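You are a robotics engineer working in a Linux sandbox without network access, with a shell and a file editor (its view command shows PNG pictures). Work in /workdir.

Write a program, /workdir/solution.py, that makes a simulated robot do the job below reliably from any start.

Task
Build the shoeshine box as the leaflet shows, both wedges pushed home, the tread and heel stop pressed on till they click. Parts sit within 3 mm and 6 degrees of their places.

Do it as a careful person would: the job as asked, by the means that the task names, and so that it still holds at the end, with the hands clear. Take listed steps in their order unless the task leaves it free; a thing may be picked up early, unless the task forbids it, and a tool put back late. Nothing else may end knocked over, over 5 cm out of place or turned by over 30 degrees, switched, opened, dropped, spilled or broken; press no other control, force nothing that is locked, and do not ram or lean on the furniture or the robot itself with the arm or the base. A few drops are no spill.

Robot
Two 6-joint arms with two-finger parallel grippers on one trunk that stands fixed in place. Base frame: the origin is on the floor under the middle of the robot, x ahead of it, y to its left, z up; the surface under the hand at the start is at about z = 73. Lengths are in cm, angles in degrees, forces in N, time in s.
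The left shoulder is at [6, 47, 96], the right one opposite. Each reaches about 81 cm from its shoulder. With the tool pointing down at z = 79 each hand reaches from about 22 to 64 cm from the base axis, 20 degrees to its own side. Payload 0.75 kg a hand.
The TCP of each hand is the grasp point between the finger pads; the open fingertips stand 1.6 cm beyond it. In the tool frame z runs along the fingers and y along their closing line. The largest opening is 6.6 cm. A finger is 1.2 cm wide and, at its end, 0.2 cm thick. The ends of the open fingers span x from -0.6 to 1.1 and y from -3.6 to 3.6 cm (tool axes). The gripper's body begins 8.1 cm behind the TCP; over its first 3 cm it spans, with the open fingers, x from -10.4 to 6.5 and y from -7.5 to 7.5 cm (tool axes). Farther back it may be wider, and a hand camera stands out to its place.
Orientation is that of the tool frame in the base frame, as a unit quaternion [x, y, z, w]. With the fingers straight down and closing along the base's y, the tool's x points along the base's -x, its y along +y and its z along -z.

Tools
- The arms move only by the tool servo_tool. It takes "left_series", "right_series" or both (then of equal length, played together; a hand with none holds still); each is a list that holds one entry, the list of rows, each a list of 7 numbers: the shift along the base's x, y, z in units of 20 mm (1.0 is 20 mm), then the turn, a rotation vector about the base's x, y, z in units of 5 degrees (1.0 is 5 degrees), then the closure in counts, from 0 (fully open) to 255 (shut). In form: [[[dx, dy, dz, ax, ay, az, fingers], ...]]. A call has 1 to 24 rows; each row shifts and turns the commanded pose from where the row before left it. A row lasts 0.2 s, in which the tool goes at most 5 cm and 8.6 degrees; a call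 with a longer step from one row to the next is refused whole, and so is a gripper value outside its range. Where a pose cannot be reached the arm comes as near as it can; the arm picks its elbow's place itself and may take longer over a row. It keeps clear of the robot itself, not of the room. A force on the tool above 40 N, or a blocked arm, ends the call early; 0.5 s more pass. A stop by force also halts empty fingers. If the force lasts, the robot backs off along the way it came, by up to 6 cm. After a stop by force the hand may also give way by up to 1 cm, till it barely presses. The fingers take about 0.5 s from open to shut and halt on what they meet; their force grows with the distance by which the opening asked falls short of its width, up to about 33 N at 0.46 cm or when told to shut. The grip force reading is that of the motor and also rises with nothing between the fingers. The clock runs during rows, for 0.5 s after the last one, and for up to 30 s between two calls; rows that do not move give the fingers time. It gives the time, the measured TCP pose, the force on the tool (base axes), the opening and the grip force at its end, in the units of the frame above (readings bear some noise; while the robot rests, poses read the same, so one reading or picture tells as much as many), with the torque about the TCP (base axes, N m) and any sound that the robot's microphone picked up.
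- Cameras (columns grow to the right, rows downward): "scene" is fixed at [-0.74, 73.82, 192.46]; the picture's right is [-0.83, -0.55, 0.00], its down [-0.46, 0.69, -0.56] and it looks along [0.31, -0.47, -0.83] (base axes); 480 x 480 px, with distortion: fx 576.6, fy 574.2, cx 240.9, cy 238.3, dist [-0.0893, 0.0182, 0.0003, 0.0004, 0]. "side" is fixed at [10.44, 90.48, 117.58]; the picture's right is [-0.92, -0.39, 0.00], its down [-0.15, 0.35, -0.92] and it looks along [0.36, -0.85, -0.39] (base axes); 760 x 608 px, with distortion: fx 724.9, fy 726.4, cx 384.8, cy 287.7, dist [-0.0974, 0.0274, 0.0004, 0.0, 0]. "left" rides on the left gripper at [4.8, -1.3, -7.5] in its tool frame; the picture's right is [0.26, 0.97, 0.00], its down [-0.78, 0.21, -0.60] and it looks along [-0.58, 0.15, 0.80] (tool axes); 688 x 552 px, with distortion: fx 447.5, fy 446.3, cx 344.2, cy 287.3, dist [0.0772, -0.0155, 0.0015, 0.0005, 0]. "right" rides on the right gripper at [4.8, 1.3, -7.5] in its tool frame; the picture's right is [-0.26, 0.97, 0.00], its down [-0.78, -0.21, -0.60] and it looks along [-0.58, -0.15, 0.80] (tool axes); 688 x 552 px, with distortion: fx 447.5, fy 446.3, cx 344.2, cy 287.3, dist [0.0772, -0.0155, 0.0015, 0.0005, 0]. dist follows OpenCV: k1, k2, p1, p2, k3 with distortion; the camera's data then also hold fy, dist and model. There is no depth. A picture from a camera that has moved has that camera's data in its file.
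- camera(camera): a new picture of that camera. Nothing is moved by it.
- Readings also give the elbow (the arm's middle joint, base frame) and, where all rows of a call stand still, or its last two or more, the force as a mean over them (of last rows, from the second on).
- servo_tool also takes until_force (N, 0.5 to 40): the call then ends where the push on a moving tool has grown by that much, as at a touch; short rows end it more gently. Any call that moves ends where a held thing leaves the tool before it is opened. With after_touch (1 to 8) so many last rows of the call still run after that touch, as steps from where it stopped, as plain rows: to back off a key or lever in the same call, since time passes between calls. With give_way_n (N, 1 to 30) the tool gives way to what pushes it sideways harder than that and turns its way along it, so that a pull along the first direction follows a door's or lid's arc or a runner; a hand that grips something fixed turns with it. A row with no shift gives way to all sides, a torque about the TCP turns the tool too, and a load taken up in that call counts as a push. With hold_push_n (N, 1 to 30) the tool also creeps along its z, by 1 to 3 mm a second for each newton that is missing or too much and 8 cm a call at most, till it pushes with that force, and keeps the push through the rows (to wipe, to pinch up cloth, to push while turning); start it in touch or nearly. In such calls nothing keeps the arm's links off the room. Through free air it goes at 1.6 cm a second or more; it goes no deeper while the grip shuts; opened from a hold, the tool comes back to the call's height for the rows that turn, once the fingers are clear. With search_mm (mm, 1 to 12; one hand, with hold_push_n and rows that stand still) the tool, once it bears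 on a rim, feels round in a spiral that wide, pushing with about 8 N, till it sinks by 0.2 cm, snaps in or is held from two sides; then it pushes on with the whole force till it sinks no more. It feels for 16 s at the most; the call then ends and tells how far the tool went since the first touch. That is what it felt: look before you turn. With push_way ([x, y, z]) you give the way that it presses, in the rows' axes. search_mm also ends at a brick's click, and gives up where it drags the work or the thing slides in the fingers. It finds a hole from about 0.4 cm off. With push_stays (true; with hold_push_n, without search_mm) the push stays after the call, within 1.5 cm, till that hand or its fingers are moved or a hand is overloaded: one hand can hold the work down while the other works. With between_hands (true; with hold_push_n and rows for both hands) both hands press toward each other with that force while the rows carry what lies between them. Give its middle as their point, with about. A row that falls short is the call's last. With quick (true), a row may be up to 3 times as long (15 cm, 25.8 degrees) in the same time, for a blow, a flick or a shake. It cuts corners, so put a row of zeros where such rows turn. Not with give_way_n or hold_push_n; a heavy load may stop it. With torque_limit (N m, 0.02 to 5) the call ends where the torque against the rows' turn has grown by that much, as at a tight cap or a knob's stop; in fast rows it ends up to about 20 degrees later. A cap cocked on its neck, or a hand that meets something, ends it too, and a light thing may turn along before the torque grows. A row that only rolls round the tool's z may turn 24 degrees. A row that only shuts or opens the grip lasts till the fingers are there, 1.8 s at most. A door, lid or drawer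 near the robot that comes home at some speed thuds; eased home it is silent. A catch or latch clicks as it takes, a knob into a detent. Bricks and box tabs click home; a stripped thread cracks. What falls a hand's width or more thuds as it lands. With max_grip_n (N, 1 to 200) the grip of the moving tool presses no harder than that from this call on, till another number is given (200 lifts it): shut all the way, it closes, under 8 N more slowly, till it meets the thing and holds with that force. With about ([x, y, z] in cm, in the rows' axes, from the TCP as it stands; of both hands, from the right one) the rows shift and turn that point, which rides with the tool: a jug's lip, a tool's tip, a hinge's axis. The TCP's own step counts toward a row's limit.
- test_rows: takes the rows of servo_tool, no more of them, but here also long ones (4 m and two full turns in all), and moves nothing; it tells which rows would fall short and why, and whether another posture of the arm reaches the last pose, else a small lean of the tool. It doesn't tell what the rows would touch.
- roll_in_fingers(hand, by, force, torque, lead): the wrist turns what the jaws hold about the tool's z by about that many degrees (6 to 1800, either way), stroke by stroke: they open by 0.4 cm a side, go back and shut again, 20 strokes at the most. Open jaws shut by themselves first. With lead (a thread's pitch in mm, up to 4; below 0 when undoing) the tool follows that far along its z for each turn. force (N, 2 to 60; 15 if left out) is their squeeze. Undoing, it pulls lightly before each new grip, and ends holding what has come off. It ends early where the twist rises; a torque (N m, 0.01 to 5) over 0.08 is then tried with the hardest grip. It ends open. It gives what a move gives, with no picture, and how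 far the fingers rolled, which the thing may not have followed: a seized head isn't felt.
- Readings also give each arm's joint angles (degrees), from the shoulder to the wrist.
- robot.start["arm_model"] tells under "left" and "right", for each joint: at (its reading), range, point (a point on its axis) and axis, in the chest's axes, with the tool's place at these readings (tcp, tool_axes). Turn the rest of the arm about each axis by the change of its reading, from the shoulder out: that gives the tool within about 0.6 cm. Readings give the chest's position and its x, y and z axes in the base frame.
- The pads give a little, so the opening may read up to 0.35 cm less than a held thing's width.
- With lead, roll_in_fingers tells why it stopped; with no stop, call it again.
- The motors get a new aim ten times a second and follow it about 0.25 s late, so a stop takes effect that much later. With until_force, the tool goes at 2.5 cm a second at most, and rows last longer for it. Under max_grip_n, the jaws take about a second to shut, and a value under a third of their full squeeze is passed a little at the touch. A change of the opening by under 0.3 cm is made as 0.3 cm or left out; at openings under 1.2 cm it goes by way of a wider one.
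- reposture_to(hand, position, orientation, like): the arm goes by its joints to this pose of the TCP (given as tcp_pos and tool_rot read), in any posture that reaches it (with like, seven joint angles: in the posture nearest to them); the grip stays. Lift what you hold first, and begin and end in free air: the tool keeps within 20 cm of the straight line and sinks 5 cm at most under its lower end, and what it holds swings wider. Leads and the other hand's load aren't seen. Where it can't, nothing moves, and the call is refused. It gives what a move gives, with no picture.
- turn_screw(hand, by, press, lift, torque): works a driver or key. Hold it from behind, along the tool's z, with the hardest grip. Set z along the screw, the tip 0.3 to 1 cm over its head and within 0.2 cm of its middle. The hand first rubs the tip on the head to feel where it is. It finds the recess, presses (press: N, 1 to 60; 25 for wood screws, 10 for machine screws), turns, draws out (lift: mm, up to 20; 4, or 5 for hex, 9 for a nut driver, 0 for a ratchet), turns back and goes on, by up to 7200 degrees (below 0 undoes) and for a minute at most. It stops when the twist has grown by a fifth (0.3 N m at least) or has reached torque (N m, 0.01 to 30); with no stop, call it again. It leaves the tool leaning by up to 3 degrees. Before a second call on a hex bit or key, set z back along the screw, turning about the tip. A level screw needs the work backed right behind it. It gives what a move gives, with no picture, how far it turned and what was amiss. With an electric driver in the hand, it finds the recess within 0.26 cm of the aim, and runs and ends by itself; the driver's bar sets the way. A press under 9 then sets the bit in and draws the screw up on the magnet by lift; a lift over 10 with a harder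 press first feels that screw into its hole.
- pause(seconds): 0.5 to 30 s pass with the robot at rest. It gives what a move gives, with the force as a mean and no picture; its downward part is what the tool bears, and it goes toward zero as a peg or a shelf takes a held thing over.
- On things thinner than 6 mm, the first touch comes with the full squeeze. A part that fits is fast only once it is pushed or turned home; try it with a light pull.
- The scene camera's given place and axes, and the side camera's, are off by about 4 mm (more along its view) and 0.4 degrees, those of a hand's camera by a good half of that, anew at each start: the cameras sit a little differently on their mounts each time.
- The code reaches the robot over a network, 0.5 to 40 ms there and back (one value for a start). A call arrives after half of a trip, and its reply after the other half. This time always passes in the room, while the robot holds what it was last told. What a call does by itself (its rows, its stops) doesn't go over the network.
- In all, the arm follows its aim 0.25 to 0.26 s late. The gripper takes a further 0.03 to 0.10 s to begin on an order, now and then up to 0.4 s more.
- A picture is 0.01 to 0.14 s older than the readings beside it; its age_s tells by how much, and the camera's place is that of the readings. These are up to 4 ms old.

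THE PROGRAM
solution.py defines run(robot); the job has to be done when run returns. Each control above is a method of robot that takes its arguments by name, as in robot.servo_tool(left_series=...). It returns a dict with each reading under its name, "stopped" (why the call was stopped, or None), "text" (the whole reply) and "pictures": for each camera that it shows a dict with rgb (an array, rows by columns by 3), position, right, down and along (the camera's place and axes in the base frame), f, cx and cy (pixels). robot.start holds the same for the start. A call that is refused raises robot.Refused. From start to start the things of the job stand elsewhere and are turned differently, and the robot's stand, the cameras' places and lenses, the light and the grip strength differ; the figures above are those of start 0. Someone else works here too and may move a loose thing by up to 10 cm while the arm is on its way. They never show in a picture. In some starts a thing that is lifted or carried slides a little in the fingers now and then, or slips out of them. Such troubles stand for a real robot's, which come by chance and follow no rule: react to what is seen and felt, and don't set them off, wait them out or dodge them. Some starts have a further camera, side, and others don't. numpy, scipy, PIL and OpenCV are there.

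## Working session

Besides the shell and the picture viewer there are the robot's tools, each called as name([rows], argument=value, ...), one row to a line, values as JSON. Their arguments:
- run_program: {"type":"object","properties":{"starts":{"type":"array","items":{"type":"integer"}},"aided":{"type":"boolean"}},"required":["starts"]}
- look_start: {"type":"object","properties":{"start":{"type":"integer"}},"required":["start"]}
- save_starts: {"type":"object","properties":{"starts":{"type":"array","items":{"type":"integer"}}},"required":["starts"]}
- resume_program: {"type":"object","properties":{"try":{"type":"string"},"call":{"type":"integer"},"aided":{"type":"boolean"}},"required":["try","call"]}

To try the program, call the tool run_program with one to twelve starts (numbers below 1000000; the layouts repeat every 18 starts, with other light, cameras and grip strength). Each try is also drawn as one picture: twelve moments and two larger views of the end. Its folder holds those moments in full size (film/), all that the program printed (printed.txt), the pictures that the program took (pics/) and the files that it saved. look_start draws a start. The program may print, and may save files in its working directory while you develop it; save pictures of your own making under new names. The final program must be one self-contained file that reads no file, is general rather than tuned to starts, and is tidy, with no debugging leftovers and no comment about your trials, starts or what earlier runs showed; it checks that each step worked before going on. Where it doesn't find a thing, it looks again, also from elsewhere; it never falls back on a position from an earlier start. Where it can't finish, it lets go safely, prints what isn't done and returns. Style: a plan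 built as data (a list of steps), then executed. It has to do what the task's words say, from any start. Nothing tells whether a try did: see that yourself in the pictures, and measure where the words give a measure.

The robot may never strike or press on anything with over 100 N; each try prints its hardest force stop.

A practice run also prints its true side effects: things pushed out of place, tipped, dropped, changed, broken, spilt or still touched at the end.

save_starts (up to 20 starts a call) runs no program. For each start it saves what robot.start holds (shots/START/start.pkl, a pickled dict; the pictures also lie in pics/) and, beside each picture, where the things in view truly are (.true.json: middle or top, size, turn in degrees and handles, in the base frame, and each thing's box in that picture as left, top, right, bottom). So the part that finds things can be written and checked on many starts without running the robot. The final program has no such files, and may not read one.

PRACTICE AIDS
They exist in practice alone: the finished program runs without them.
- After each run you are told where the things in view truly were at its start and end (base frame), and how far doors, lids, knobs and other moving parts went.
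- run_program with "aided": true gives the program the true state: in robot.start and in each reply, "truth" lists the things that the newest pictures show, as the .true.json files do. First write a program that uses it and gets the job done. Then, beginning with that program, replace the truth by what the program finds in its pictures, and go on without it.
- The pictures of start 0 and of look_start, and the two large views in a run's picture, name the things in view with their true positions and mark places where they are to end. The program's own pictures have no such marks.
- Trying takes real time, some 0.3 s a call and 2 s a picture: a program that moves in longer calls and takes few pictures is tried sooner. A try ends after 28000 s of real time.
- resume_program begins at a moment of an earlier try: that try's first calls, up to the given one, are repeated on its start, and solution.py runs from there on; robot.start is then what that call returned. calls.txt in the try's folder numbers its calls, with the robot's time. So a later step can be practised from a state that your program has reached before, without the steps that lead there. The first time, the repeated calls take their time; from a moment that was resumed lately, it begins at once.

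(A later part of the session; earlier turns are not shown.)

```bash
cd /workdir; cat src/60_assembly.py src/65_pressing.py src/70_plan.py
```

```text
# ---------------------------------------------------------------- the box and its joints

SEATS = {
    FLOOR: [at()],
    END: [at(-11.5, 0, 1.7, 90), at(11.5, 0, 1.7, 90)],
    SIDE: [at(0, -6.2, 1.7), at(0, 6.2, 1.7)],
    DIVIDER: [at(-3.8, 0, 1.7, 90), at(3.8, 0, 1.7, 90)],
    BRIDGE: [at(0, 0, 15.1)],
    WEDGE: [at(11.3, 0, 16.5, 180), at(-11.3, 0, 16.5)],
    PILLAR: [at(5, 0, 16.5), at(-5, 0, 16.5)],
    FOOTREST: [at(0, 0, 19.9)],
    TREAD: [at(5, 0, 21.1)],
    HEEL: [at(-7.6, 0, 21.1, 90)],
}


@dataclass
class Joint:
    """How a kind of part goes in: onto which kind, touching it where, and along which way of its own.

    Counted back along that way from the seat, it hovers at clear, meets its mate at entry and is let go at rest.
    """
    onto: Kind
    touches: list
    clear: float
    entry: float
    rest: float = 0.0
    spare: float = 0.3
    way: np.ndarray = field(default_factory=lambda: -Z)


JOINTS = {
    END: Joint(FLOOR, [(3.5, 0, 0), (-3.5, 0, 0)], 3.2, 1.2),
    SIDE: Joint(END, [(11.5, 0, 3.5), (-11.5, 0, 3.5)], 8.8, 3.4),
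    DIVIDER: Joint(SIDE, [(6.2, 0, 3.5), (-6.2, 0, 3.5)], 9.0, 3.5),
    BRIDGE: Joint(END, [(11.5, 0, 4.0), (-11.5, 0, 4.0)], 6.3, 4.3),
    WEDGE: Joint(END, [(0.5, 0, 0.5)], 5.4, 3.6, 0.8, 1.0, X),
    PILLAR: Joint(BRIDGE, [(0, 0, 0)], 3.1, 1.1),
    FOOTREST: Joint(PILLAR, [(5, 0, 0.5), (-5, 0, 0.5)], 3.1, 1.1),
    TREAD: Joint(FOOTREST, [(2.2, 0, 0), (-2.2, 0, 0)], 2.8, 0.8, spare=0.6),
    HEEL: Joint(FOOTREST, [(1.3, 0, 0), (-1.3, 0, 0)], 2.8, 0.8, spare=0.6),
}


def mates(shop, kind, seat):
    """For each touch of a part in this seat, the part of the box that it touches there."""
    built = [thing for thing in shop.box if thing.kind is JOINTS[kind].onto]
    return [min(built, key=lambda thing: np.linalg.norm(thing.seat[:3, 3] - point))
            for point in carry(seat, JOINTS[kind].touches)]


def target(shop, kind, seat):
    """The pose in which a part fits its mates as they truly stand."""
    touches, met = carry(seat, JOINTS[kind].touches), mates(shop, kind, seat)
    frames = [mate.pose @ inverse(mate.seat) for mate in met]
    points = np.array([carry(pose, point) for pose, point in zip(frames, touches)])
    yaw = heading(frames[0])
    if met[0] is not met[-1]:
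        is_now, should = (np.degrees(np.arctan2(*(p[0] - p[1])[1::-1])) for p in (points, touches))
        yaw = is_now - should
    return frame(place=points.mean(0)) @ at(yaw=yaw) @ frame(place=-touches.mean(0)) @ seat


def drawn_back(kind, pose, far):
    """A part's pose so far before its seat. One that slides in sideways is kept a little above its bed."""
    way = JOINTS[kind].way
    return pose @ frame(place=-far * way + (1 + way[2]) * np.clip(0.1 * (far - 1), 0, 0.25) * Z)


def approach(kind, pose):
    """Where a part that belongs in a pose is let go, and the shifts from there that it passes on the way."""
    joint = JOINTS[kind]
    rest, *before = (drawn_back(kind, pose, far) for far in (joint.rest, joint.entry, joint.clear))
    return rest, [stop[:3, 3] - rest[:3, 3] for stop in before]


def beside(kind, pose, goal):
    """How far each touch of a part lies from its place, in the part's axes."""
    return (carry(pose, JOINTS[kind].touches) - carry(goal, JOINTS[kind].touches)) @ goal[:3, :3]


def sits(kind, off):
    joint = JOINTS[kind]
    return (np.abs(off) < 0.35 + np.abs(joint.way) * (joint.rest + joint.spare - 0.35)).all()


def seated(shop, seat):
    return next((thing for thing in shop.box if thing.seat is seat), None)


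# ---------------------------------------------------------------- getting the floor to where both hands can work

def foreseen(shop, part):
    """Where a loose part will go, its shifts on the way, and the things that will stand around by then."""
    kind, earlier = part.kind, list(SEATS)[:list(SEATS).index(part.kind)]
    free = [shop.site @ seat for seat in SEATS[kind] if not seated(shop, seat)]
    alike = sorted(shop.loose(kind), key=lambda thing: -thing.middle[1])
    pose = sorted(free, key=lambda pose: -pose[1, 3])[min(alike.index(part), len(free) - 1)]
    built = [Thing(other, shop.site @ seat) for other in earlier for seat in SEATS[other]]
    return *approach(kind, pose), built + [thing for thing in shop.scene.but(part) if thing.kind not in earlier]


def move_aside(shop, part, waiting=()):
    note("move aside", part.kind.name, part.middle)
    bring_within_reach(shop, part, *foreseen(shop, part), waiting)


def drags(start, site):
    """Ways to slide the floor to a site, as equally many poses each: turning early, late, and either way round."""
    steps, ways = np.linspace(0, 1, 13), []
    swing = wrapped(heading(site) - heading(start), 180)
    for angle, early in itertools.product((swing, swing - 180 * np.sign(swing))[:1 + (abs(swing) > 70)], (0.5, 0.1, 0.9)):
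        turned, moved = (np.interp(steps, (0, 0.5, 1), (0, share, 1)) for share in (early, 1 - early))
        ways.append(at(*(start[:2, 3] + moved[:, None] * (site - start)[:2, 3]).T, TABLE, heading(start) + turned * angle))
    return np.array(ways)


def best_drag(shop, floor, way, things):
    """The cost, arm and grasp for sliding the floor along a way by the strip beyond a slot, and how far that goes."""
    best = (np.inf, None, None, 0)
    for arm in shop.arms:
        first = hold_costs(shop.scene, arm, STRIP_GRASPS, way[:1], [], things)[0] + [grasp.cost for grasp in STRIP_GRASPS]
        choices = [STRIP_GRASPS[g] for g in np.argsort(first)[:40]]
        along = np.maximum.accumulate(hold_costs(shop.scene, arm, choices, way[::2], [], things)) + [g.cost for g in choices]
        costs = (along + 3 * np.arange(len(along))[::-1, None])[2:]
        last, g = np.unravel_index(costs.argmin(), costs.shape)
        best = min(best, (costs[last, g], arm, choices[g], 2 * last + 5), key=lambda option: option[0])
    return best


def bridge_lane(shop, site):
    """The best place for the bridge to wait, between the site and the robot."""
    fixed = table_plan(shop.scene.of(RACK, TRAY, SIDE))
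    lanes = [Thing(BRIDGE, at(max(27.3, shop.scene.surroundings.edge + 3.3), y, TABLE, 90)) for y in site[1, 3] + np.arange(-12, 13)]
    return min(lanes, key=lambda lane: abs(lane.middle[1] - site[1, 3]) / 4 + 20 * max(1.5 - fixed(lane.skin).min(), 0)
               + sum(part.kind.reach / 2 for part in shop.loose(*SMALL_KINDS, FOOTREST) if gap_between([part], [lane]) < 1))


def choose_site(shop):
    """Picks the place for the box, for easy reach and with few parts in the way. Returns the floor's way there."""
    floor, surroundings, solid = shop.needed(FLOOR)[0], shop.scene.surroundings, shop.scene.of(RACK, TRAY, SIDE, DIVIDER, END)
    fixed, rim, options = table_plan(solid), FLOOR.skin[FLOOR.skin[:, 2] > 1][::4], []
    loose = [(part.kind, part.skin[::len(part.kind.skin) // 40 + 1]) for part in shop.loose(*SMALL_KINDS, BRIDGE, FOOTREST)]
    nearest = max(41, surroundings.edge + 16.8)
    grid = itertools.product(np.arange(nearest, 50), np.arange(-4, 9), (86, 91, 96))
    for x, y, yaw in [(*floor.pose[:2, 3], heading(floor.pose) % 180), *grid]:
        ways = drags(floor.pose, at(x, y, TABLE, yaw))
        points = carry(ways, rim)
        tight = np.minimum(fixed(points), surroundings.distance(points) + 0.5).min(2)
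        costs = (((x - 38) / 2.7) ** 2 + ((y - 2.5) / 2.7) ** 2 + ((yaw - 91) / 5) ** 2 + max(0.8 * (x - 43) - y, 0) ** 2
                 + 2 * np.maximum(2 - tight[:, -1], 0) ** 2 + 3 * bool(options) + 0.1 * np.arange(len(ways))
                 + 40 * np.maximum(np.minimum(tight[:, 0] - 0.3, 1.0) - tight.min(1), 0))
        evicts = np.zeros(len(ways), bool)
        for kind, skin in loose:
            gaps = (np.abs(carry(inverse(ways), skin)[..., :2]) - FLOOR.half[:2]).max(-1).min(-1)
            crowded = (gaps.min(1) < np.minimum(gaps[:, 0] - 0.2, 0.8)) | (gaps[:, -1] < 1.2)
            if kind is BRIDGE:
                evicts = crowded = crowded | (abs(carry(inverse(ways[0, -1]), skin.mean(0))[1]) < 13.2)
                costs = costs + crowded * (2.5 + 40 * np.maximum(nearest - 9.7 - points[..., 0].min((1, 2)), 0) + 40 * (x < nearest))
            costs = costs + 1.5 * crowded
        options += zip(costs, ways, evicts)
    best = (np.inf,)
    for cost, way, evicts in sorted(options, key=lambda option: option[0])[:25]:
        if cost < best[0] - 1:
            moves = apart(way[0], way[-1])[0] + apart(way[0], way[-1])[1] > 1.5
            best = min(best, (cost + (best_drag(shop, floor, way, solid)[0] if moves else 0), way, evicts), key=lambda option: option[0])
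    if np.isinf(best[0]):
        raise Trouble("no hand can drag the floor")
    cost, way, evicts = best
    shop.site = at(*way[-1, :2, 3], TABLE, heading(way[-1]) % 180)
    shop.reserved = [Thing(FLOOR, pose) for pose in way] + [bridge_lane(shop, shop.site)] * int(evicts)
    note("site", cost, shop.site[:2, 3], heading(shop.site), "from", floor.pose[:2, 3], heading(floor.pose), "to", heading(way[-1]), evicts)
    return way


def in_the_way(shop, cleared):
    """The next loose part that has to be moved before the floor goes to its site, if any."""
    swept, now = table_plan(shop.reserved[1:]), table_plan(shop.reserved[:1])
    for part in shop.loose(*SMALL_KINDS) + shop.loose(FOOTREST):
        gap = swept(part.skin).min()
        if gap < max(min(0.7, now(part.skin).min() - 0.3), 0.1):
            return part
        if gap < 10 and part not in cleared and part.kind is not FOOTREST:
            cleared.append(part)
            if taking_cost(shop, part, foreseen(shop, part)[2]) > min(taking_cost(shop, part, shop.scene.but(part)), 30) + 3:
                return part
    return shop.needed(BRIDGE)[0] if shop.reserved[-1].kind is BRIDGE else None


def drag(shop, floor, way):
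    cost, arm, grasp, count = best_drag(shop, floor, way, shop.scene.but(floor))
    if np.isinf(cost):
        near = sorted(shop.loose(*SMALL_KINDS), key=lambda part: table_plan(shop.reserved)(part.middle))
        if not near:
            raise Trouble("no hand can drag the floor")
        return move_aside(shop, near[0])
    note(" drag", arm.side, cost, count, (floor.pose @ grasp.pose)[:3, 2:].T.ravel())
    shop.reach_for(arm, floor, grasp)
    poses = np.vstack([between(a, b, 0.6, 2) for a, b in zip(way, way[1:count])])
    shop.rig.follow(arm, arm.solve(poses @ inverse(way[0]) @ arm.tool), dwell=2)
    shop.let_go(arm)
    floor.pose = at(*floor.pose[:2, 3], TABLE, heading(floor.pose))
    shop.inspect(floor, 7)


def lay_floor(shop):
    """Clears a site that both hands reach well and drags the floor there."""
    floor, bridge, cleared = shop.needed(FLOOR)[0], shop.needed(BRIDGE)[0], []
    shop.inspect(floor)
    for _ in range(16):
        way = choose_site(shop)
        if taking_cost(shop, bridge, []) > 8:
            shop.inspect(bridge)
            loosen(shop, bridge)
        elif part := in_the_way(shop, cleared):
            move_aside(shop, part)
        elif sum(apart(way[0], way[-1])) > 1.5:
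            drag(shop, floor, way)
        else:
            floor.pose, floor.seat, shop.reserved = shop.site, SEATS[FLOOR][0], []
            return
    raise Trouble("the floor does not get to its site")


# ---------------------------------------------------------------- putting parts into their seats

DITHER = np.array([(0, 0), (0, 0), (1, 0), (-1, 0), (0, 1), (0, -1), (1, 1), (-1, -1), (1, -1), (-1, 1)]) * 0.1


def measure_box(shop, views, own=(), groups=(), shift=0.25):
    """Measures the box as a whole, and then some of its parts each on its own."""
    whole = Group([thing for thing in shop.box if not any(thing in group.things for group in groups)],
                  lying(shift, 3 * shift, 0.05, 0.1))
    shop.measure(views, [whole, *groups])
    if whole.support < 0.35:
        raise Trouble("the box is not where it was")
    singles = [Group([thing], lying(0.06, 0.4, 0.04, 0.3)) for thing in own]
    shop.measure(views, singles + [Group(g.things, g.spread / 3) for g in groups], 4)


class Insertion:
    """Guides the part that an arm holds into its seat, while the other hand watches."""

    def __init__(self, shop, arm, seat):
        self.shop, self.rig, self.arm, self.seat, self.part = shop, shop.rig, arm, seat, arm.held
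        self.kind, self.joint, self.eye = arm.held.kind, JOINTS[arm.held.kind], shop.rig.other(arm)
        self.mates, self.aside = list(dict.fromkeys(mates(shop, self.kind, seat))), np.zeros(3)

    @property
    def goal(self):
        return target(self.shop, self.kind, self.seat)

    @property
    def tip(self):
        return carry(self.part.pose, np.mean(self.joint.touches, 0))

    @property
    def left(self):
        """How far the part still is from its seat."""
        return (carry(self.goal, np.mean(self.joint.touches, 0)) - self.tip) @ self.goal[:3, :3] @ self.joint.way

    @property
    def off(self):
        """How far the part's touches lie beside their way."""
        return beside(self.kind, self.part.pose, drawn_back(self.kind, self.goal, self.left))

    def tool_at(self, far):
        return drawn_back(self.kind, self.goal, far) @ frame(place=self.aside) @ inverse(self.arm.grasp)

    def watch(self, views, count, shift):
        self.shop.check_grip(self.arm)
        mouth = carry(drawn_back(self.kind, self.goal, self.joint.entry), np.mean(self.joint.touches, 0))
        views = self.shop.look(self.eye, [self.part, *self.mates], mouth, count, [*views, self.shop.picture(self.arm)])
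        held = self.shop.in_hand(self.arm, shift, 12 * shift)
        measure_box(self.shop, views, self.mates, [held], shift)
        note("  seen", self.left, self.off.ravel())
        return views

    def enter(self):
        """Feels for the mouth of the joint, with a new look after each miss."""
        arm, joint = self.arm, self.joint
        views = self.watch([], 2, 0.22)
        self.rig.settle(arm, self.tool_at(joint.clear), self.tip, (0.15, 0.15, 0.3))
        for attempt, aside in enumerate(DITHER):
            self.aside = np.r_[aside, 0] if joint.way[2] else np.r_[0, aside]
            self.rig.settle(arm, self.tool_at(joint.entry + 0.4), self.tip, (0.08, 0.08, 0.2), 0.8)
            self.watch(([] if attempt else views) + [self.shop.picture(self.eye)], min(attempt, 1), 0.08 + 0.04 * bool(attempt))
            if np.abs(self.off - self.aside).max() > 0.06:
                self.rig.settle(arm, self.tool_at(joint.entry + 0.4), self.tip, (0.05, 0.05, 0.2))
            note("  mouth", self.left, self.off.ravel())
            self.rig.slide(arm, self.tool_at(joint.entry - 0.55), 0.2)
            note("  pecked", self.left, self.off.ravel(), self.rig.reply[arm.side + "_wrist_force"])
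            if self.left < joint.entry - 0.33 and self.push_in():
                return
        raise Trouble(f"the {self.kind.name} does not go in")

    def push_in(self):
        """Pushes on in short steps, and says whether the part got to where it is let go."""
        stalls, rest = 0, self.joint.rest
        while self.left > rest + 0.06 and stalls < 2:
            before = self.left
            self.rig.slide(self.arm, self.tool_at(max(before - 0.9, rest - 0.25 - 0.2 * stalls)), 0.3)
            note("  pushed", self.left, self.off.ravel(), self.rig.reply[self.arm.side + "_wrist_force"])
            stalls += self.left > before - 0.1
        return self.left < rest + self.joint.spare

    def run(self):
        self.shop.travel(self.arm, self.tool_at(self.joint.clear))
        try:
            self.enter()
        except Trouble:
            self.rig.slide(self.arm, self.tool_at(self.joint.clear), 0.8)
            raise
        self.rig.slide(self.arm, self.arm.tool)
        self.part.seat = self.seat
        self.shop.let_go(self.arm)


def misfit(shop, part, count=2):
    """Looks at a part in the box, and returns for each of its touches how far that is from its place."""
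    joint, views = JOINTS[part.kind], []
    for arm in shop.arms:
        views.append(shop.picture(arm))
    eye = max(shop.arms, key=lambda arm: np.linalg.norm(arm.tool[:3, 3] - part.middle))
    views = shop.look(eye, [part], part.middle, count, views)
    measure_box(shop, views, groups=[Group([part], spread(part.pose, 0.12 + 0.15 * np.abs(joint.way), np.full(3, 8 / max(part.kind.reach, 4))))])
    goal = target(shop, part.kind, part.seat)
    off = beside(part.kind, part.pose, goal)
    note(" MISFIT", part.kind.name, off.ravel(), spin_of(goal[:3, :3].T @ part.pose[:3, :3]))
    return off


def mount(shop, kind, seat):
    """Takes a loose part of this kind and puts it into its seat."""
    arm = next((arm for arm in shop.arms if arm.held and arm.held.kind is kind), None)
    if arm is None:
        pose, shifts = approach(kind, target(shop, kind, seat))
        part = min(shop.needed(kind), key=lambda thing: min(best_transfer(shop, thing, pose, shifts).cost, 50)
                   + 0.05 * np.linalg.norm(thing.middle - pose[:3, 3]))
        transfer = bring_within_reach(shop, part, pose, shifts)
        pick_up(shop, part, transfer, pose)
        arm = transfer.arm
    part = arm.held
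    Insertion(shop, arm, seat).run()
    if not sits(kind, misfit(shop, part)) and not sits(kind, misfit(shop, part, 3)):
        part.seat = None
        raise Trouble(f"the {kind.name} does not sit right")


def adopt(shop):
    """Counts those loose parts to the box that have fallen into their seats."""
    for kind, joint in JOINTS.items():
        for seat, part in itertools.product(SEATS[kind], shop.loose(kind)):
            if len(shop.built(joint.onto)) == joint.onto.count and not seated(shop, seat) and part.seat is None:
                goal = target(shop, kind, seat)
                pose = min(part.pose @ kind.twins, key=lambda twin: apart(twin, goal)[1])
                if all(arm.held is not part for arm in shop.arms) and apart(pose, goal)[1] < 10 and sits(kind, beside(kind, pose, goal)):
                    part.pose, part.seat = pose, seat


# ---------------------------------------------------------------- pressing parts home

TOPS = {TREAD: (0, 0, 0.8), HEEL: (0, 0, 1.4)}


@dataclass
class Push:
    """A hand that pushes a part along a way, from the pose in which it begins to."""
    arm: Arm
    part: Thing
    start: np.ndarray
    way: np.ndarray

    @property
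    def gone(self):
        return (carry(self.arm.tool, TIP * Z) - carry(self.start, TIP * Z)) @ self.way


def lean_on(rig, pushes, forces, enough):
    """Pushes with both hands at once, with one force after the other, till that is enough; then eases off."""
    try:
        for force in forces:
            aims = {push.arm: [push.arm.aim_to_push(shifted(push.start, push.gone * push.way), force * push.way)] * 3
                    for push in pushes}
            short = rig.play(aims)
            note("  lean", force, [round(p.gone, 2) for p in pushes], [(carry(p.arm.tool, TIP * Z) - carry(p.start, TIP * Z)) for p in pushes], [rig.reply[p.arm.side + "_wrist_force"] for p in pushes], short)
            if short or enough():
                break
    finally:
        rig.play({push.arm: [push.arm.aim_for(push.arm.q)] * 3 for push in pushes})


def left_to_right(parts):
    return sorted(parts, key=lambda part: -part.middle[1])


def drive_wedges(shop):
    """Takes a wedge in each hand and pushes them toward each other, so that the box stays where it is."""
    rig, wedges, pushes, travels = shop.rig, left_to_right(shop.built(WEDGE)), [], []
    choices = [grasp for grasp in GRASPS[WEDGE] if grasp.width == 1.0]
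    for arm in shop.arms:
        shop.park(arm)
    try:
        for arm, wedge in zip(shop.arms, wedges):
            other, home = rig.other(arm), target(shop, WEDGE, wedge.seat)
            way = home[:3, 0]
            shift = ((home - wedge.pose)[:3, 3] @ way + 0.2) * way
            costs = hold_costs(shop.scene, arm, choices, wedge.pose[None], [shift], shop.scene.things)[0]
            postures = arm.solve(wedge.pose @ np.array([grasp.pose for grasp in choices]))
            costs[~(ball_gap(bulk(arm, postures), bulk(other, other.q)) > 3)] = np.inf
            if np.isinf(costs.min()):
                raise Trouble("no hand gets at the wedge")
            shop.reach_for(arm, wedge, choices[costs.argmin()])
            pushes.append(Push(arm, wedge, arm.tool, way))
            travels.append((home - wedge.pose)[:3, 3] @ way)
        note(" travels", travels)
        for push, travel in zip(pushes, travels):
            if travel > 0.5:
                rig.slide(push.arm, shifted(push.start, (travel - 0.4) * push.way), 0.3)
        lean_on(rig, pushes, (3, 6, 9, 12, 15, 18, 18, 18), lambda: sum(push.gone for push in pushes) > sum(travels) + 0.4)
    finally:
        for push in pushes:
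            shop.let_go(push.arm)
    for wedge in wedges:
        wedge.home = abs(misfit(shop, wedge)[0, 0]) < 0.25
    if not all(wedge.home for wedge in wedges):
        raise Trouble("the wedges are not home")


def click_on(shop):
    """Presses on the tread and the heel stop at once with shut fingertips, so that the footrest stays level."""
    rig, parts, pushes, obstacle = shop.rig, left_to_right(shop.built(TREAD, HEEL)), [], None
    for arm, part in zip(shop.arms, parts):
        shop.park(arm)
        start = best_poke(shop.scene, arm, part, carry(part.pose, TOPS[part.kind]), -Z, 0.3, obstacle)[1]
        if start is None:
            raise Trouble(f"no fingertip gets at the {part.kind.name}")
        pushes.append(Push(arm, part, start, -Z))
        obstacle = bulk(arm, arm.solve(np.array([start, backed(start, 5.5)]))).reshape(-1, 4)
        note(" poke", arm.side, start[:3, 2], start[:3, 1], arm.solve(start))
    for push in pushes:
        rig.grip(push.arm, 0)
        shop.travel(push.arm, backed(push.start, 5.5), 0.5)
    for push in pushes:
        rig.settle(push.arm, shifted(push.start, 0.6 * Z), within=(0.12, 0.12, 0.15), step=0.8)
    try:
        rig.play({push.arm: push.arm.aims_along(rig.line(push.arm, push.start, 0.2), 1) for push in pushes})
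        lean_on(rig, pushes, (5, 10, 15, 20, 24, 28, 28, 31, 31, 34, 34), lambda: rig.snaps >= len(parts))
    finally:
        rig.play({push.arm: push.arm.aims_along(rig.line(push.arm, shifted(push.start, Z), 0.4), 1) for push in pushes})
        for push in pushes:
            rig.slide(push.arm, backed(push.arm.tool), 0.8)
    for part in parts:
        part.home = misfit(shop, part)[:, 2].mean() < (0.2 if rig.snaps >= len(parts) else 0.03)
    if not all(part.home for part in parts):
        raise Trouble("the tread or the heel stop is not home")


# ---------------------------------------------------------------- the plan

@dataclass
class Step:
    name: str
    do: callable
    done: callable


def mounting(kind):
    return [Step(f"put in the {kind.name}" + f" no. {k + 1}" * (kind.count > 1),
                 lambda shop, seat=seat: mount(shop, kind, seat),
                 lambda shop, seat=seat: seated(shop, seat)) for k, seat in enumerate(SEATS[kind])]


def pressing(name, do, *kinds):
    return Step(name, do, lambda shop: sum(part.home for part in shop.built(*kinds)) == sum(kind.count for kind in kinds))


PLAN = [
    Step("find the kit", Workshop.first_survey, lambda shop: shop.scene.surroundings),
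    Step("lay the floor ready", lay_floor, lambda shop: shop.box),
    *mounting(END),
    *mounting(SIDE),
    *mounting(DIVIDER),
    *mounting(BRIDGE),
    *mounting(WEDGE),
    pressing("push the wedges home", drive_wedges, WEDGE),
    *mounting(PILLAR),
    *mounting(FOOTREST),
    *mounting(TREAD),
    *mounting(HEEL),
    pressing("press on the tread and the heel stop", click_on, TREAD, HEEL),
]
PATIENCE = 4


def execute(shop):
    """Does the first step that is not done, again and again. After trouble it takes stock and tries anew."""
    failures, unsure = dict.fromkeys([step.name for step in PLAN], 0), False
    while step := next((step for step in PLAN if not step.done(shop)), None):
        checkpoint(shop, step.name)
        try:
            if unsure and shop.scene.surroundings:
                shop.take_stock()
                adopt(shop)
            else:
                step.do(shop)
            unsure = False
        except Trouble as trouble:
            print(f"{step.name}: {trouble}")
            note(traceback.format_exc(-4))
            failures[step.name], unsure = failures[step.name] + 1, True
            if failures[step.name] > PATIENCE:
                return


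def withdraw(shop):
    """Puts down whatever is still held, and takes the hands away."""
    for arm in shop.arms:
        with suppress(Trouble):
            if arm.held and not arm.slipped:
                put_away(shop, arm)
        with suppress(Trouble):
            shop.park(arm)


def run(robot):
    shop = Workshop(robot)
    try:
        execute(shop)
    finally:
        withdraw(shop)
    for step in PLAN:
        if not step.done(shop):
            print("not done:", step.name)
```

```bash
cd /workdir; for f in dev/hooks.py dev/main.py dev/logw.py dev/lab.py dev/b.sh dev/build.py dev/sum.sh dev/cut.sh dev/show.sh /tmp/dry.py /tmp/dryall.sh /tmp/slide.py /tmp/moves.py; do echo "## $f"; cat $f; done; df -h /workdir /tmp | tail -2; du -sh runs
```

```text
## dev/hooks.py
import types, io, os, traceback
NAMES={'box floor':FLOOR,'red side board':SIDE,'divider':DIVIDER,'end board':END,'bridge board':BRIDGE,'red wedge':WEDGE,'pillar':PILLAR,'footrest':FOOTREST,'brass heel stop':HEEL,'rubber tread':TREAD,'board stand':RACK,'fittings board':TRAY}
def true_things(truth):
    out=[]
    for t in truth:
        k=NAMES.get(t['name'])
        if k is None: continue
        R=turn(Z,t['yaw']+180*(k is WEDGE))@(turn(Z,90)@turn(X,t['tilt']) if k is HEEL else np.eye(3)); p=np.array(t['centre'])-R@k.middle
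        if k in(RACK,TRAY): p=np.r_[t['centre'][:2],73]
        out.append(Thing(k,frame(R,p))); out[-1].truth=t
    return out
KINDS={k.name:k for k in list(globals().values()) if isinstance(k,Kind)}
CLASSES={k:v for k,v in list(globals().items()) if isinstance(v,type) and v.__module__==__name__}
SEATID={id(q):'S%d%s'%(i,k.name) for k,qs in SEATS.items() for i,q in enumerate(qs)}
class P(pickle.Pickler):
    def persistent_id(s,o):
        if isinstance(o,Kind): return 'K'+o.name
        if isinstance(o,Log): return 'R'
        if isinstance(o,np.ndarray) and id(o) in SEATID: return SEATID[id(o)]
        if isinstance(o,type) and CLASSES.get(o.__name__) is o: return 'C'+o.__name__
    def reducer_override(s,o):
        if CLASSES.get(type(o).__name__) is type(o) and not isinstance(o,(Kind,Log)): return (object.__new__,(type(o),),{k:(v if k!='rgb' else np.zeros(v.shape[:2]+(0,),np.uint8)) for k,v in o.__dict__.items() if k not in('reply','open_pixels')})
        return NotImplemented
class U(pickle.Unpickler):
    def persistent_load(s,i): return SEATS[KINDS[i[2:]]][int(i[1])] if i[0]=='S' else KINDS[i[1:]] if i[0]=='K' else CLASSES[i[1:]] if i[0]=='C' else s.robot
LOG=[None]
def note(*w):
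    r=LOG[0]; print('%4d'%(r.n if r else 0),*[round(float(a),2) if isinstance(a,(float,np.floating)) else a for a in w])
def checkpoint(shop,label):
    n=LOG[0].n; note('==== checkpoint',label,'clock',shop.rig.reply['clock'],'cpu %.0f'%time.process_time())
    with open(f'ck{n}.pkl','wb') as f: P(f).dump((shop,label))
def restore(path,robot=None):
    u=U(open(path,'rb')); u.robot=robot; return u.load()
def begin(robot,resume=None):
    sys.stdout=open('out.txt','w',buffering=1); LOG[0]=r=Log(robot)
    if not resume: return Workshop(r),None
    run,n=resume; shop,label=restore(f'/workdir/runs/{run}/ck{n}.pkl',r); r.n=n; shop.rig.call('pause',seconds=0.5)
    return shop,label
## dev/main.py
_Workshop=Workshop
def run(robot):
    shop,label=begin(robot,globals().get('RESUME'))
    try:
        execute(shop); checkpoint(shop,'end')
        withdraw(shop)
        import resource; print('rss',resource.getrusage(0).ru_maxrss//1024,'NOT DONE',[s.name for s in PLAN if not s.done(shop)])
    except Exception: traceback.print_exc(file=sys.stdout)
## dev/logw.py
import pickle, sys, time
cv2.setNumThreads(1); np.set_printoptions(precision=2,suppress=True,linewidth=200)
class Log:
    def __init__(s,robot):
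        s.robot=robot; s.start=robot.start; s.Refused=robot.Refused; s.f=open('log.pkl','wb'); s.n=0; s.truth={}
        s.put('start',{},robot.start)
    def put(s,name,kw,r):
        r=dict(r)
        for t in r.get('truth',[]): s.truth.setdefault((t['name'],tuple(np.round(np.array(t['centre'])/1.0))),t)
        if name=='camera': r.pop('text',None)
        r['pictures']={c:{k:(v if k!='rgb' else cv2.imencode('.jpg',v[...,::-1],[cv2.IMWRITE_JPEG_QUALITY,97,cv2.IMWRITE_JPEG_SAMPLING_FACTOR,cv2.IMWRITE_JPEG_SAMPLING_FACTOR_444])[1]) for k,v in p.items()} for c,p in r['pictures'].items()}
        pickle.dump((name,kw,r),s.f); s.f.flush()
    def __getattr__(s,name):
        def call(**kw):
            r=getattr(s.robot,name)(**kw); s.n+=1; s.put(name,kw,r); return r
        return call
## dev/lab.py
import os; os.environ['OMP_NUM_THREADS']=os.environ['OPENBLAS_NUM_THREADS']='1'
import glob, pickle, time, sys
_src=''.join(open(f).read() for f in sorted(glob.glob('/workdir/src/*.py')))
open('/tmp/_all.py','w').write(_src); exec(compile(_src,'/tmp/_all.py','exec'))
np.set_printoptions(precision=2,suppress=True,linewidth=170); cv2.setNumThreads(1)
def readlog(path):
    out=[]
    with open(path,'rb') as f:
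        while True:
            try: out.append(pickle.load(f))
            except (EOFError,pickle.UnpicklingError): return out
def srun(s): return f"{'007' if s<9 else '008'}_start{s}"
def readq(r,h):
    q=Linkage(h).solve(frame(Rotation.from_quat(r[h+'_tool_rot']).as_matrix(),r[h+'_tcp_pos']))
    return np.array(r[h+'_joint angles'])[[0,1,3,4,5,6]] if np.isnan(q).any() else q
ZERO={h:Linkage(h) for h in SIDES}
def load(run,cal=ZERO):
    L=readlog(f'/workdir/runs/{run}/log.pkl'); V=[]; last=L[0][2]; truth={}
    for n,kw,r in L:
        if 'left_tcp_pos' in r: last=r
        for t in r.get('truth',[]): truth.setdefault((t['name'],tuple(np.round(np.array(t['centre'])/1.0))),t)
        for c,p in r['pictures'].items():
            if c in SIDES and n!='start':
                p=dict(p,rgb=cv2.imdecode(p['rgb'],1)[...,::-1].copy()); V.append(View(c,p,{h:(readq(last,h),last[h+'_opening']) for h in SIDES},cal))
    return V,list(truth.values())
NAMES={'box floor':FLOOR,'red side board':SIDE,'divider':DIVIDER,'end board':END,'bridge board':BRIDGE,'red wedge':WEDGE,'pillar':PILLAR,'footrest':FOOTREST,'brass heel stop':HEEL,'rubber tread':TREAD,'board stand':RACK,'fittings board':TRAY}
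def true_things(truth):
    out=[]
    for t in truth:
        k=NAMES.get(t['name'])
        if k is None: continue
        R=turn(Z,t['yaw'])@(turn(X,t['tilt']) if k is HEEL else np.eye(3)); p=np.array(t['centre'])-R@k.middle
        if k in(RACK,TRAY): p=np.r_[t['centre'][:2],73]
        th=Thing(k,frame(R,p)); th.truth=t; out.append(th)
    return out
def overlay(v,things,scale=1,others=None,gamma=1):
    im=cv2.resize((255*(v.rgb[...,::-1]/255)**gamma).astype(np.uint8),None,fx=scale,fy=scale,interpolation=cv2.INTER_CUBIC)
    for t in things:
        P=outline(v,t,others or things,2000)[0]
        for u in v.project(P)[0]: cv2.circle(im,tuple(int(round(a)) for a in (u+.5)*scale-.5),0 if scale<2 else 1,(0,255,0) if t.kind.colour!='grey' else (255,0,255),-1)
    return im
def sheet(ims,cols,scale=1,path='/tmp/a.png'):
    H=max(i.shape[0] for i in ims); W=max(i.shape[1] for i in ims)
    ims=[cv2.copyMakeBorder(i,0,H-i.shape[0],0,W-i.shape[1],0) for i in ims]
    if scale!=1: ims=[cv2.resize(i,None,fx=scale,fy=scale,interpolation=cv2.INTER_AREA if scale<1 else cv2.INTER_CUBIC) for i in ims]
    while len(ims)%cols: ims.append(ims[0]*0)
    cv2.imwrite(path,np.vstack([np.hstack(ims[k:k+cols]) for k in range(0,len(ims),cols)]))
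exec(open('/workdir/dev/logw.py').read()); exec(open('/workdir/dev/hooks.py').read())
def runviews(run,cal,first=0):
    """call number -> View"""
    L=readlog(f'/workdir/runs/{run}/log.pkl'); V={}; last=L[0][2]
    for i,(n,kw,r) in enumerate(L):
        if 'left_tcp_pos' in r: last=r
        for c,p in r['pictures'].items():
            if c in SIDES and n!='start':
                p=dict(p,rgb=cv2.imdecode(p['rgb'],1)[...,::-1].copy()); V[i+first]=View(c,p,{h:(readq(last,h),last[h+'_opening']) for h in SIDES},cal)
    return V
def fingers(v,im,scale=1):
    for h,a in v.arms.items():
        for s in (1,-1):
            P=carry(a.tool,(finger_points(np.linspace(1.6,-3.9,12))+Y*a.opening/2)*(1,s,1)); u,ok=v.project(P)
            for p in u[ok]: cv2.circle(im,tuple(int(round(b)) for b in (p+.5)*scale-.5),1,(0,255,255),-1)
    return im
def crop(v,im,point,r,scale=1):
    u=((v.project(np.array([point]))[0][0]+.5)*scale).astype(int); r=int(r*scale); im=cv2.copyMakeBorder(im,2*r+900,2*r+900,2*r+900,2*r+900,0); u+=2*r+900
    return im[u[1]-r:u[1]+r,u[0]-r:u[0]+r]
def survey_of(s,which=1):
    c0,c1,pairs,poses=pickle.load(open(f'/tmp/cal{s}.pkl','rb')); cal=linkages((c0,c1)[which]); V,truth=load(srun(s),cal); T=true_things(truth)
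    for t,(k,p) in zip(T,poses): t.pose=p
    return V,T,cal,pairs
def aims_of(L):
    """call number -> {side: commanded pose}, where it is known"""
    aim={h:None for h in SIDES}; out={}
    for i,(n,kw,r) in enumerate(L):
        if n=='reposture_to': aim[kw['hand']]=frame(Rotation.from_quat(kw['orientation']).as_matrix(),kw['position'])
        if n=='servo_tool':
            for h in SIDES:
                if h+'_series' in kw and aim[h] is not None:
                    for row in kw[h+'_series'][0]: aim[h]=nudged(aim[h],np.array(row[:6])*ROW_UNITS)
                    if r['stopped'] or any('out of reach' in k for k in r): aim[h]=None
            out[i]=dict(aim)
    return out
def ck(run,call):
    ns=sorted(int(os.path.basename(f)[2:-4]) for f in glob.glob(f'/workdir/runs/{run}/ck*.pkl')); n=max(k for k in ns if k<=call)
    return restore(f'/workdir/runs/{run}/ck{n}.pkl')[0]
_LOGS={}
def logof(run):
    if run not in _LOGS: _LOGS[run]=readlog(f'/workdir/runs/{run}/log.pkl')
    return _LOGS[run]
def views(run,cal,a,b,first=0):
    L=logof(run); V={}; last=L[0][2]
    for i,(n,kw,r) in enumerate(L):
        if 'left_tcp_pos' in r: last=r
        if a<=i+first<=b and n=='camera':
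            for c,p in r['pictures'].items():
                p=dict(p,rgb=cv2.imdecode(p['rgb'],1)[...,::-1].copy()); V[i+first]=View(c,p,{h:(readq(last,h),last[h+'_opening']) for h in SIDES},cal)
    return V
def track(run,name,a,b,first=0,side=None,tol=0.25):
    old=[]
    for i,(n,kw,r) in enumerate(logof(run)):
        if a<=i+first<=b and n=='camera':
            for t in r.get('truth',[]):
                key=np.r_[t['centre'],t['yaw']/8,t['tilt']/8]
                if name in t['name'] and not any(np.abs(key-o).max()<tol for o in old[-8:]):
                    old.append(key); print(i+first,t['name'],t['centre'],t['yaw'],t['tilt'])
def label(im,s):
    im=im.copy(); cv2.putText(im,str(s),(5,28),0,1.0,(0,0,255),2); return im
def rectify(v,pose,xs,zs,y,s=60,g=0.75):
    x=np.arange(*xs,1/s); z=np.arange(zs[1],zs[0],-1/s)
    G=np.stack(np.broadcast_arrays(x[None],y,z[:,None]),-1)
    im=sample(v.rgb,v.project(carry(pose,G.reshape(-1,3)))[0].reshape(len(z),len(x),2))[...,::-1]
    return (255*(im/255)**g).astype(np.uint8).copy()
## dev/b.sh
# usage: b.sh "python statements for /tmp/opt.py"
cd /workdir; echo -e "$1" > /tmp/opt.py; python dev/build.py dev/logw.py dev/hooks.py dev/main.py /tmp/opt.py
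## dev/build.py
import glob, sys
src=''.join(open(f).read() for f in sorted(glob.glob('/workdir/src/*.py')))
for extra in sys.argv[1:]: src+='\n\n'+open(extra).read()
open('/workdir/solution.py','w').write(src); compile(src,'solution.py','exec')
## dev/sum.sh
# usage: sum.sh RUNPREFIX : troubles of each start
for d in /workdir/runs/$1*; do echo "## $(basename $d)"; awk '/^ *[0-9]+ /{n=$1} /^(put|lay|find|push|press).*: /{print n": "$0} /Error|NOT DONE/{print substr($0,1,110)} /checkpoint end/{print}' $d/out.txt | cut -c1-210; done
## dev/cut.sh
# usage: cut.sh RUN from to [grep -v pattern] [width]
sed 's/np.float64//g; s/array//g; s/  */ /g; s/\[ /[/g' /workdir/runs/$1/out.txt | awk -v a=$2 -v b=$3 '/^ ?[0-9]+ /{n=$1} n>=a && n<=b' | grep -v "File\|\^\^\|~~\|Traceback\|^ [a-z]\|^<run\|^\$${4:+\\|$4}" | cut -c1-${5:-170}
## dev/show.sh
# usage: show.sh RUN [from_call] [extra grep -v pattern]
awk -v f=${2:-0} '($1+0>=f)||($1+0==0 && p){p=1;print}' /workdir/runs/$1/out.txt | grep -v "  fit\|hint\|at grasp\|  seen\|File\|\^\^\|~~\|closed${3:+\\|$3}" | cut -c1-${4:-190}
## /tmp/dry.py
exec(open('/workdir/dev/lab.py').read())
class Dry(Workshop):
    def __init__(s,k):
        s.scene=Scene(); cal={h:Linkage(h) for h in SIDES}; s.arms=[Arm(h,cal) for h in SIDES]
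        s.site,s.reserved,s.cleared=None,[],[]
        s.scene.things=[Thing(KINDS[n],p) for n,p in pickle.load(open(f'/tmp/det{k}.pkl','rb'))]
        S=s.scene.surroundings=object.__new__(Surroundings); S.edge,S.top,S.field=pickle.load(open(f'/tmp/sur{k}.pkl','rb'))
        for a in s.arms: a.q=PARK.copy(); a.opening=6.6
        s.rig=types.SimpleNamespace(follow=s.follow,grip=lambda *a:0,settle=lambda *a,**k:0,slide=lambda *a,**k:0)
    def follow(s,arm,path,dwell=0):
        assert np.isfinite(path).all(); arm.q=path[-1]; arm.held.pose=arm.tool@arm.grasp
    def inspect(s,t,*a):
        if t.kind is HEEL and .2<-t.pose[2,2]<.6:
            t.pose=at(*t.middle[:2],0,heading(t.pose))@HEEL.resting(turn(X,90*np.sign(t.pose[2,1])))
    def travel(s,*a): pass
    def reach_for(s,arm,t,g): arm.q=arm.solve(t.pose@g.pose); arm.held=t; arm.grasp=inverse(g.pose)
    take=reach_for
    def let_go(s,arm): arm.held=None
    def set_down(s,arm,pose): arm.held.pose=pose; arm.held=None
OUT=[]
def note(*w):
    if w[0]==' grasp': OUT.append('%s:%s %.0f'%(w[1][0].upper(),w[2][:4],w[3]))
    elif w[0]=='site':
        t='site %s %.0f'%(w[2].round(1),w[3])
        if t not in OUT: OUT.append(t); OUT.append('%.0f'%w[1])
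    elif w[0]==' drag': OUT.append('drag %s %.0f/%d'%(w[1][0],w[2],w[3]))
    elif w[0]==' rake': OUT.append('RAKE '+w[1][:4])
    elif w[0]==' direct': OUT.append('(%.0f|%.0f)'%(w[1],w[3]))
def plot(shop,k):
    im=np.full((290,600,3),255,np.uint8); f=lambda P:np.c_[(55-P[:,1])*5,(72-P[:,0])*5].astype(np.int32)
    xs=72-np.arange(290)/5; ys=55-np.arange(600)/5; G=np.stack([*np.meshgrid(xs,ys,indexing='ij'),np.full((290,600),73.5)],-1)
    im[table_plan([],shop.scene.surroundings.top)(G)<0]=225; im[shop.scene.surroundings.distance(G)<0]=(200,200,240)
    for t in sorted(shop.scene.things,key=lambda t:t.middle[2]):
        c={'brown':(60,80,130),'red':(0,0,220),'tan':(80,170,220),'grey':(170,170,170),'black':(0,0,0),'brass':(0,220,220),None:(120,200,120)}[t.kind.colour]
        cv2.fillConvexPoly(im,cv2.convexHull(f(t.skin)),(250,180,180) if t.kind is FOOTREST else c)
    for t in shop.reserved[::3]: cv2.polylines(im,[cv2.convexHull(f(t.skin))],True,(255,0,0),1)
    cv2.putText(im,str(k),(5,20),0,.7,(0,0,0),2); cv2.rectangle(im,(0,0),(599,289),(0,0,0)); cv2.imwrite(f'/tmp/dry{k}.png',im)
    with open(f'/tmp/dry{k}.pkl','wb') as o: pickle.dump(([(t.kind.name,t.pose,t.seat is not None and [q is t.seat for q in SEATS[t.kind]].index(True)+1) for t in shop.scene.things],shop.site,[t.pose for t in shop.reserved]),o)
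def failed(k):
    shop=Dry(k); T,shop.site,R=pickle.load(open(f'/tmp/dry{k}.pkl','rb')); shop.reserved=[Thing(FLOOR,p) for p in R]
    shop.scene.things=[Thing(KINDS[n],p,SEATS[KINDS[n]][i-1] if i else None) for n,p,i in T]; return shop
for k in eval(sys.argv[1]):
    shop=Dry(k); OUT.clear(); t0=time.process_time()
    try:
        lay_floor(shop); OUT.append('||')
        for kind in list(SEATS)[1:]:
            for seat in SEATS[kind]:
                pose,shifts=approach(kind,target(shop,kind,seat))
                part=min(shop.needed(kind), key=lambda thing: min(best_transfer(shop, thing, pose, shifts).cost, 50)+ 0.05 * np.linalg.norm(thing.middle - pose[:3, 3]))
                tr=bring_within_reach(shop,part,pose,shifts); pick_up(shop,part,tr,pose); tr.arm.held=None; part.pose=target(shop,kind,seat); part.seat=seat
    except Trouble as e: OUT.append('FAIL '+str(e)); plot(shop,k)
    print(k,'t%.0f'%(time.process_time()-t0),', '.join(OUT),flush=True)
## /tmp/dryall.sh
timeout 570 python /tmp/dry.py "$1" > /tmp/d0.txt 2>&1 & timeout 570 python /tmp/dry.py "$2" > /tmp/d1.txt 2>&1; wait; cat /tmp/d0.txt /tmp/d1.txt
## /tmp/slide.py
exec(open('/workdir/dev/lab.py').read())
import re
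for run in sorted(os.path.basename(d) for d in glob.glob('runs/'+sys.argv[1]+'*')):
    lines=open(f'runs/{run}/out.txt').read().splitlines(); out=[]; cur=None
    for i,l in enumerate(lines):
        if ' grasp left' in l or ' grasp right' in l: w=l.split(); cur=w[0]+' '+w[2][0]+' '+w[3]; first=True
        if '  seen' in l and cur and first:
            m=re.findall(r'\| ([a-z ]+) \d+ (\d+) ([\d.]+) (\[.*?\])',lines[i-2])[-1]; out.append(f"{cur}:{m[2]}"+(' !!' if float(m[2])<0.55 else '')); first=False
    print(run,'; '.join(out))
    L=logof(run)
    for i,(n,kw,r) in enumerate(L):
        if r.get('stopped') or r.get('heard') not in (None,'snap'): print('    ',i,str(r.get('stopped'))[:75],r.get('heard'),r['left_tcp_pos'],r['right_tcp_pos'])
    _LOGS.clear()
## /tmp/moves.py
exec(open('/workdir/dev/lab.py').read())
for run in sorted(os.path.basename(d) for p in sys.argv[1:] for d in glob.glob('runs/'+p+'*')):
    L=logof(run); known={}; print(run); last=L[0][2]
    lines=open(f'runs/{run}/out.txt').read().splitlines()
    busy=[]
    for l in lines:
        w=l.split()
        if ' grasp left' in l or ' grasp right' in l: busy.append((int(w[0]),w[3]))
        if ' rake ' in l: busy.append((int(w[0]),w[2]))
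        if ' drag ' in l: busy.append((int(w[0]),'floor'))
    touched={}
    for i,(n,kw,r) in enumerate(L):
        if n in('camera','start'):
            for t in r.get('truth',[]):
                if t['name'] not in NAMES: continue
                K=known.setdefault(t['name'],[]); c=np.array(t['centre'])
                d=[np.linalg.norm(c-k[0]) for k in K]; j=int(np.argmin(d)) if K else None
                if K and d[j]<0.35: K[j][1]=i; continue
                if len(K)>=NAMES[t['name']].count and c[2]<84:
                    if not any(w in t['name'] and i-170<b<=i for b,w in busy): print('   ',i,t['name'],K[j][0],'last seen',K[j][1],'->',c,t['yaw'],t['tilt'])
                K.append([c,i])
    _LOGS.clear()
/dev/vda        252G  5.2G   77G   7% /
/dev/vda        252G  5.2G   77G   7% /
3.5G	runs
```

```bash
cd /workdir; bash dev/sum.sh 020 | cut -c1-200
```

```text
## 020_start18
536: put in the side board no. 1: the side board does not go in
713: put in the side board no. 1: the side board does not go in
904: put in the side board no. 1: the side board does not go in
 905 ==== checkpoint end clock 1773.6 cpu 231
rss 319 NOT DONE ['put in the side board no. 1', 'put in the side board no. 2', 'put in the divider no. 1', 'p
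## 020_start19
232: put in the end board no. 2: the end board is not where it was
286: put in the end board no. 2: the end board is not found
336: put in the end board no. 2: the end board is not found
 336 ==== checkpoint end clock 787.4 cpu 174
rss 352 NOT DONE ['put in the end board no. 2', 'put in the side board no. 1', 'put in the side board no. 2', 
## 020_start20
138: lay the floor ready: the fingers missed the floor
614: put in the divider no. 1: the divider is not where it was
1426: put in the heel stop: the heel stop is not where it was
1590: press on the tread and the heel stop: the tread or the heel stop is not home
1689: press on the tread and the heel stop: the tread or the heel stop is not home
1786: press on the tread and the heel stop: the tread or the heel stop is not home
1786 ==== checkpoint end clock 3848.5 cpu 341
rss 331 NOT DONE ['press on the tread and the heel stop']
## 020_start21
434: lay the floor ready: the floor does not get to its site
815: lay the floor ready: the floor does not get to its site
1204: lay the floor ready: the floor does not get to its site
1204 ==== checkpoint end clock 2709.9 cpu 214
rss 330 NOT DONE ['lay the floor ready', 'put in the end board no. 1', 'put in the end board no. 2', 'put in t
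## 020_start22
205: lay the floor ready: the floor is not where it was
527: put in the side board no. 2: the side board is not where it was
895: put in the wedge no. 1: the left arm finds no way
954: put in the wedge no. 1: the left arm finds no way
1014: put in the wedge no. 1: the left arm finds no way
1015 ==== checkpoint end clock 2253.1 cpu 278
rss 301 NOT DONE ['put in the wedge no. 1', 'put in the wedge no. 2', 'push the wedges home', 'put in the pill
## 020_start23
445: put in the end board no. 2: the end board does not go in
522: put in the side board no. 1: the side board is not found
706: put in the divider no. 1: the divider is not found
761: put in the divider no. 1: the divider is not found
811: put in the divider no. 1: the divider is not found
 811 ==== checkpoint end clock 1746.2 cpu 406
rss 336 NOT DONE ['put in the divider no. 1', 'put in the divider no. 2', 'put in the bridge', 'put in the wed
## 020_start24
299: put in the end board no. 1: the end board does not go in
371: put in the end board no. 2: the end board is not found
425: lay the floor ready: the floor is not found
475: lay the floor ready: the floor is not found
525: lay the floor ready: the floor is not found
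 525 ==== checkpoint end clock 1172.3 cpu 449
rss 346 NOT DONE ['lay the floor ready', 'put in the end board no. 1', 'put in the end board no. 2', 'put in t
## 020_start25
426: put in the end board no. 2: the end board does not go in
499: put in the side board no. 1: the side board is not found
692: put in the divider no. 1: the divider is not where it was
753: put in the divider no. 1: the divider is not where it was
811: put in the divider no. 1: the divider is not where it was
 811 ==== checkpoint end clock 1833.4 cpu 372
rss 340 NOT DONE ['put in the divider no. 1', 'put in the divider no. 2', 'put in the bridge', 'put in the wed
## 020_start26
110: lay the floor ready: the left arm stopped: stopped in row 4 (left hand): the held thing left the tool; the commanded pose is now the measured one
667: put in the wedge no. 1: the right arm finds no way
698: put in the wedge no. 1: the right arm finds no way
724: put in the wedge no. 1: the right arm finds no way
 725 ==== checkpoint end clock 1698.3 cpu 269
rss 336 NOT DONE ['put in the wedge no. 1', 'put in the wedge no. 2', 'push the wedges home', 'put in the pill
```

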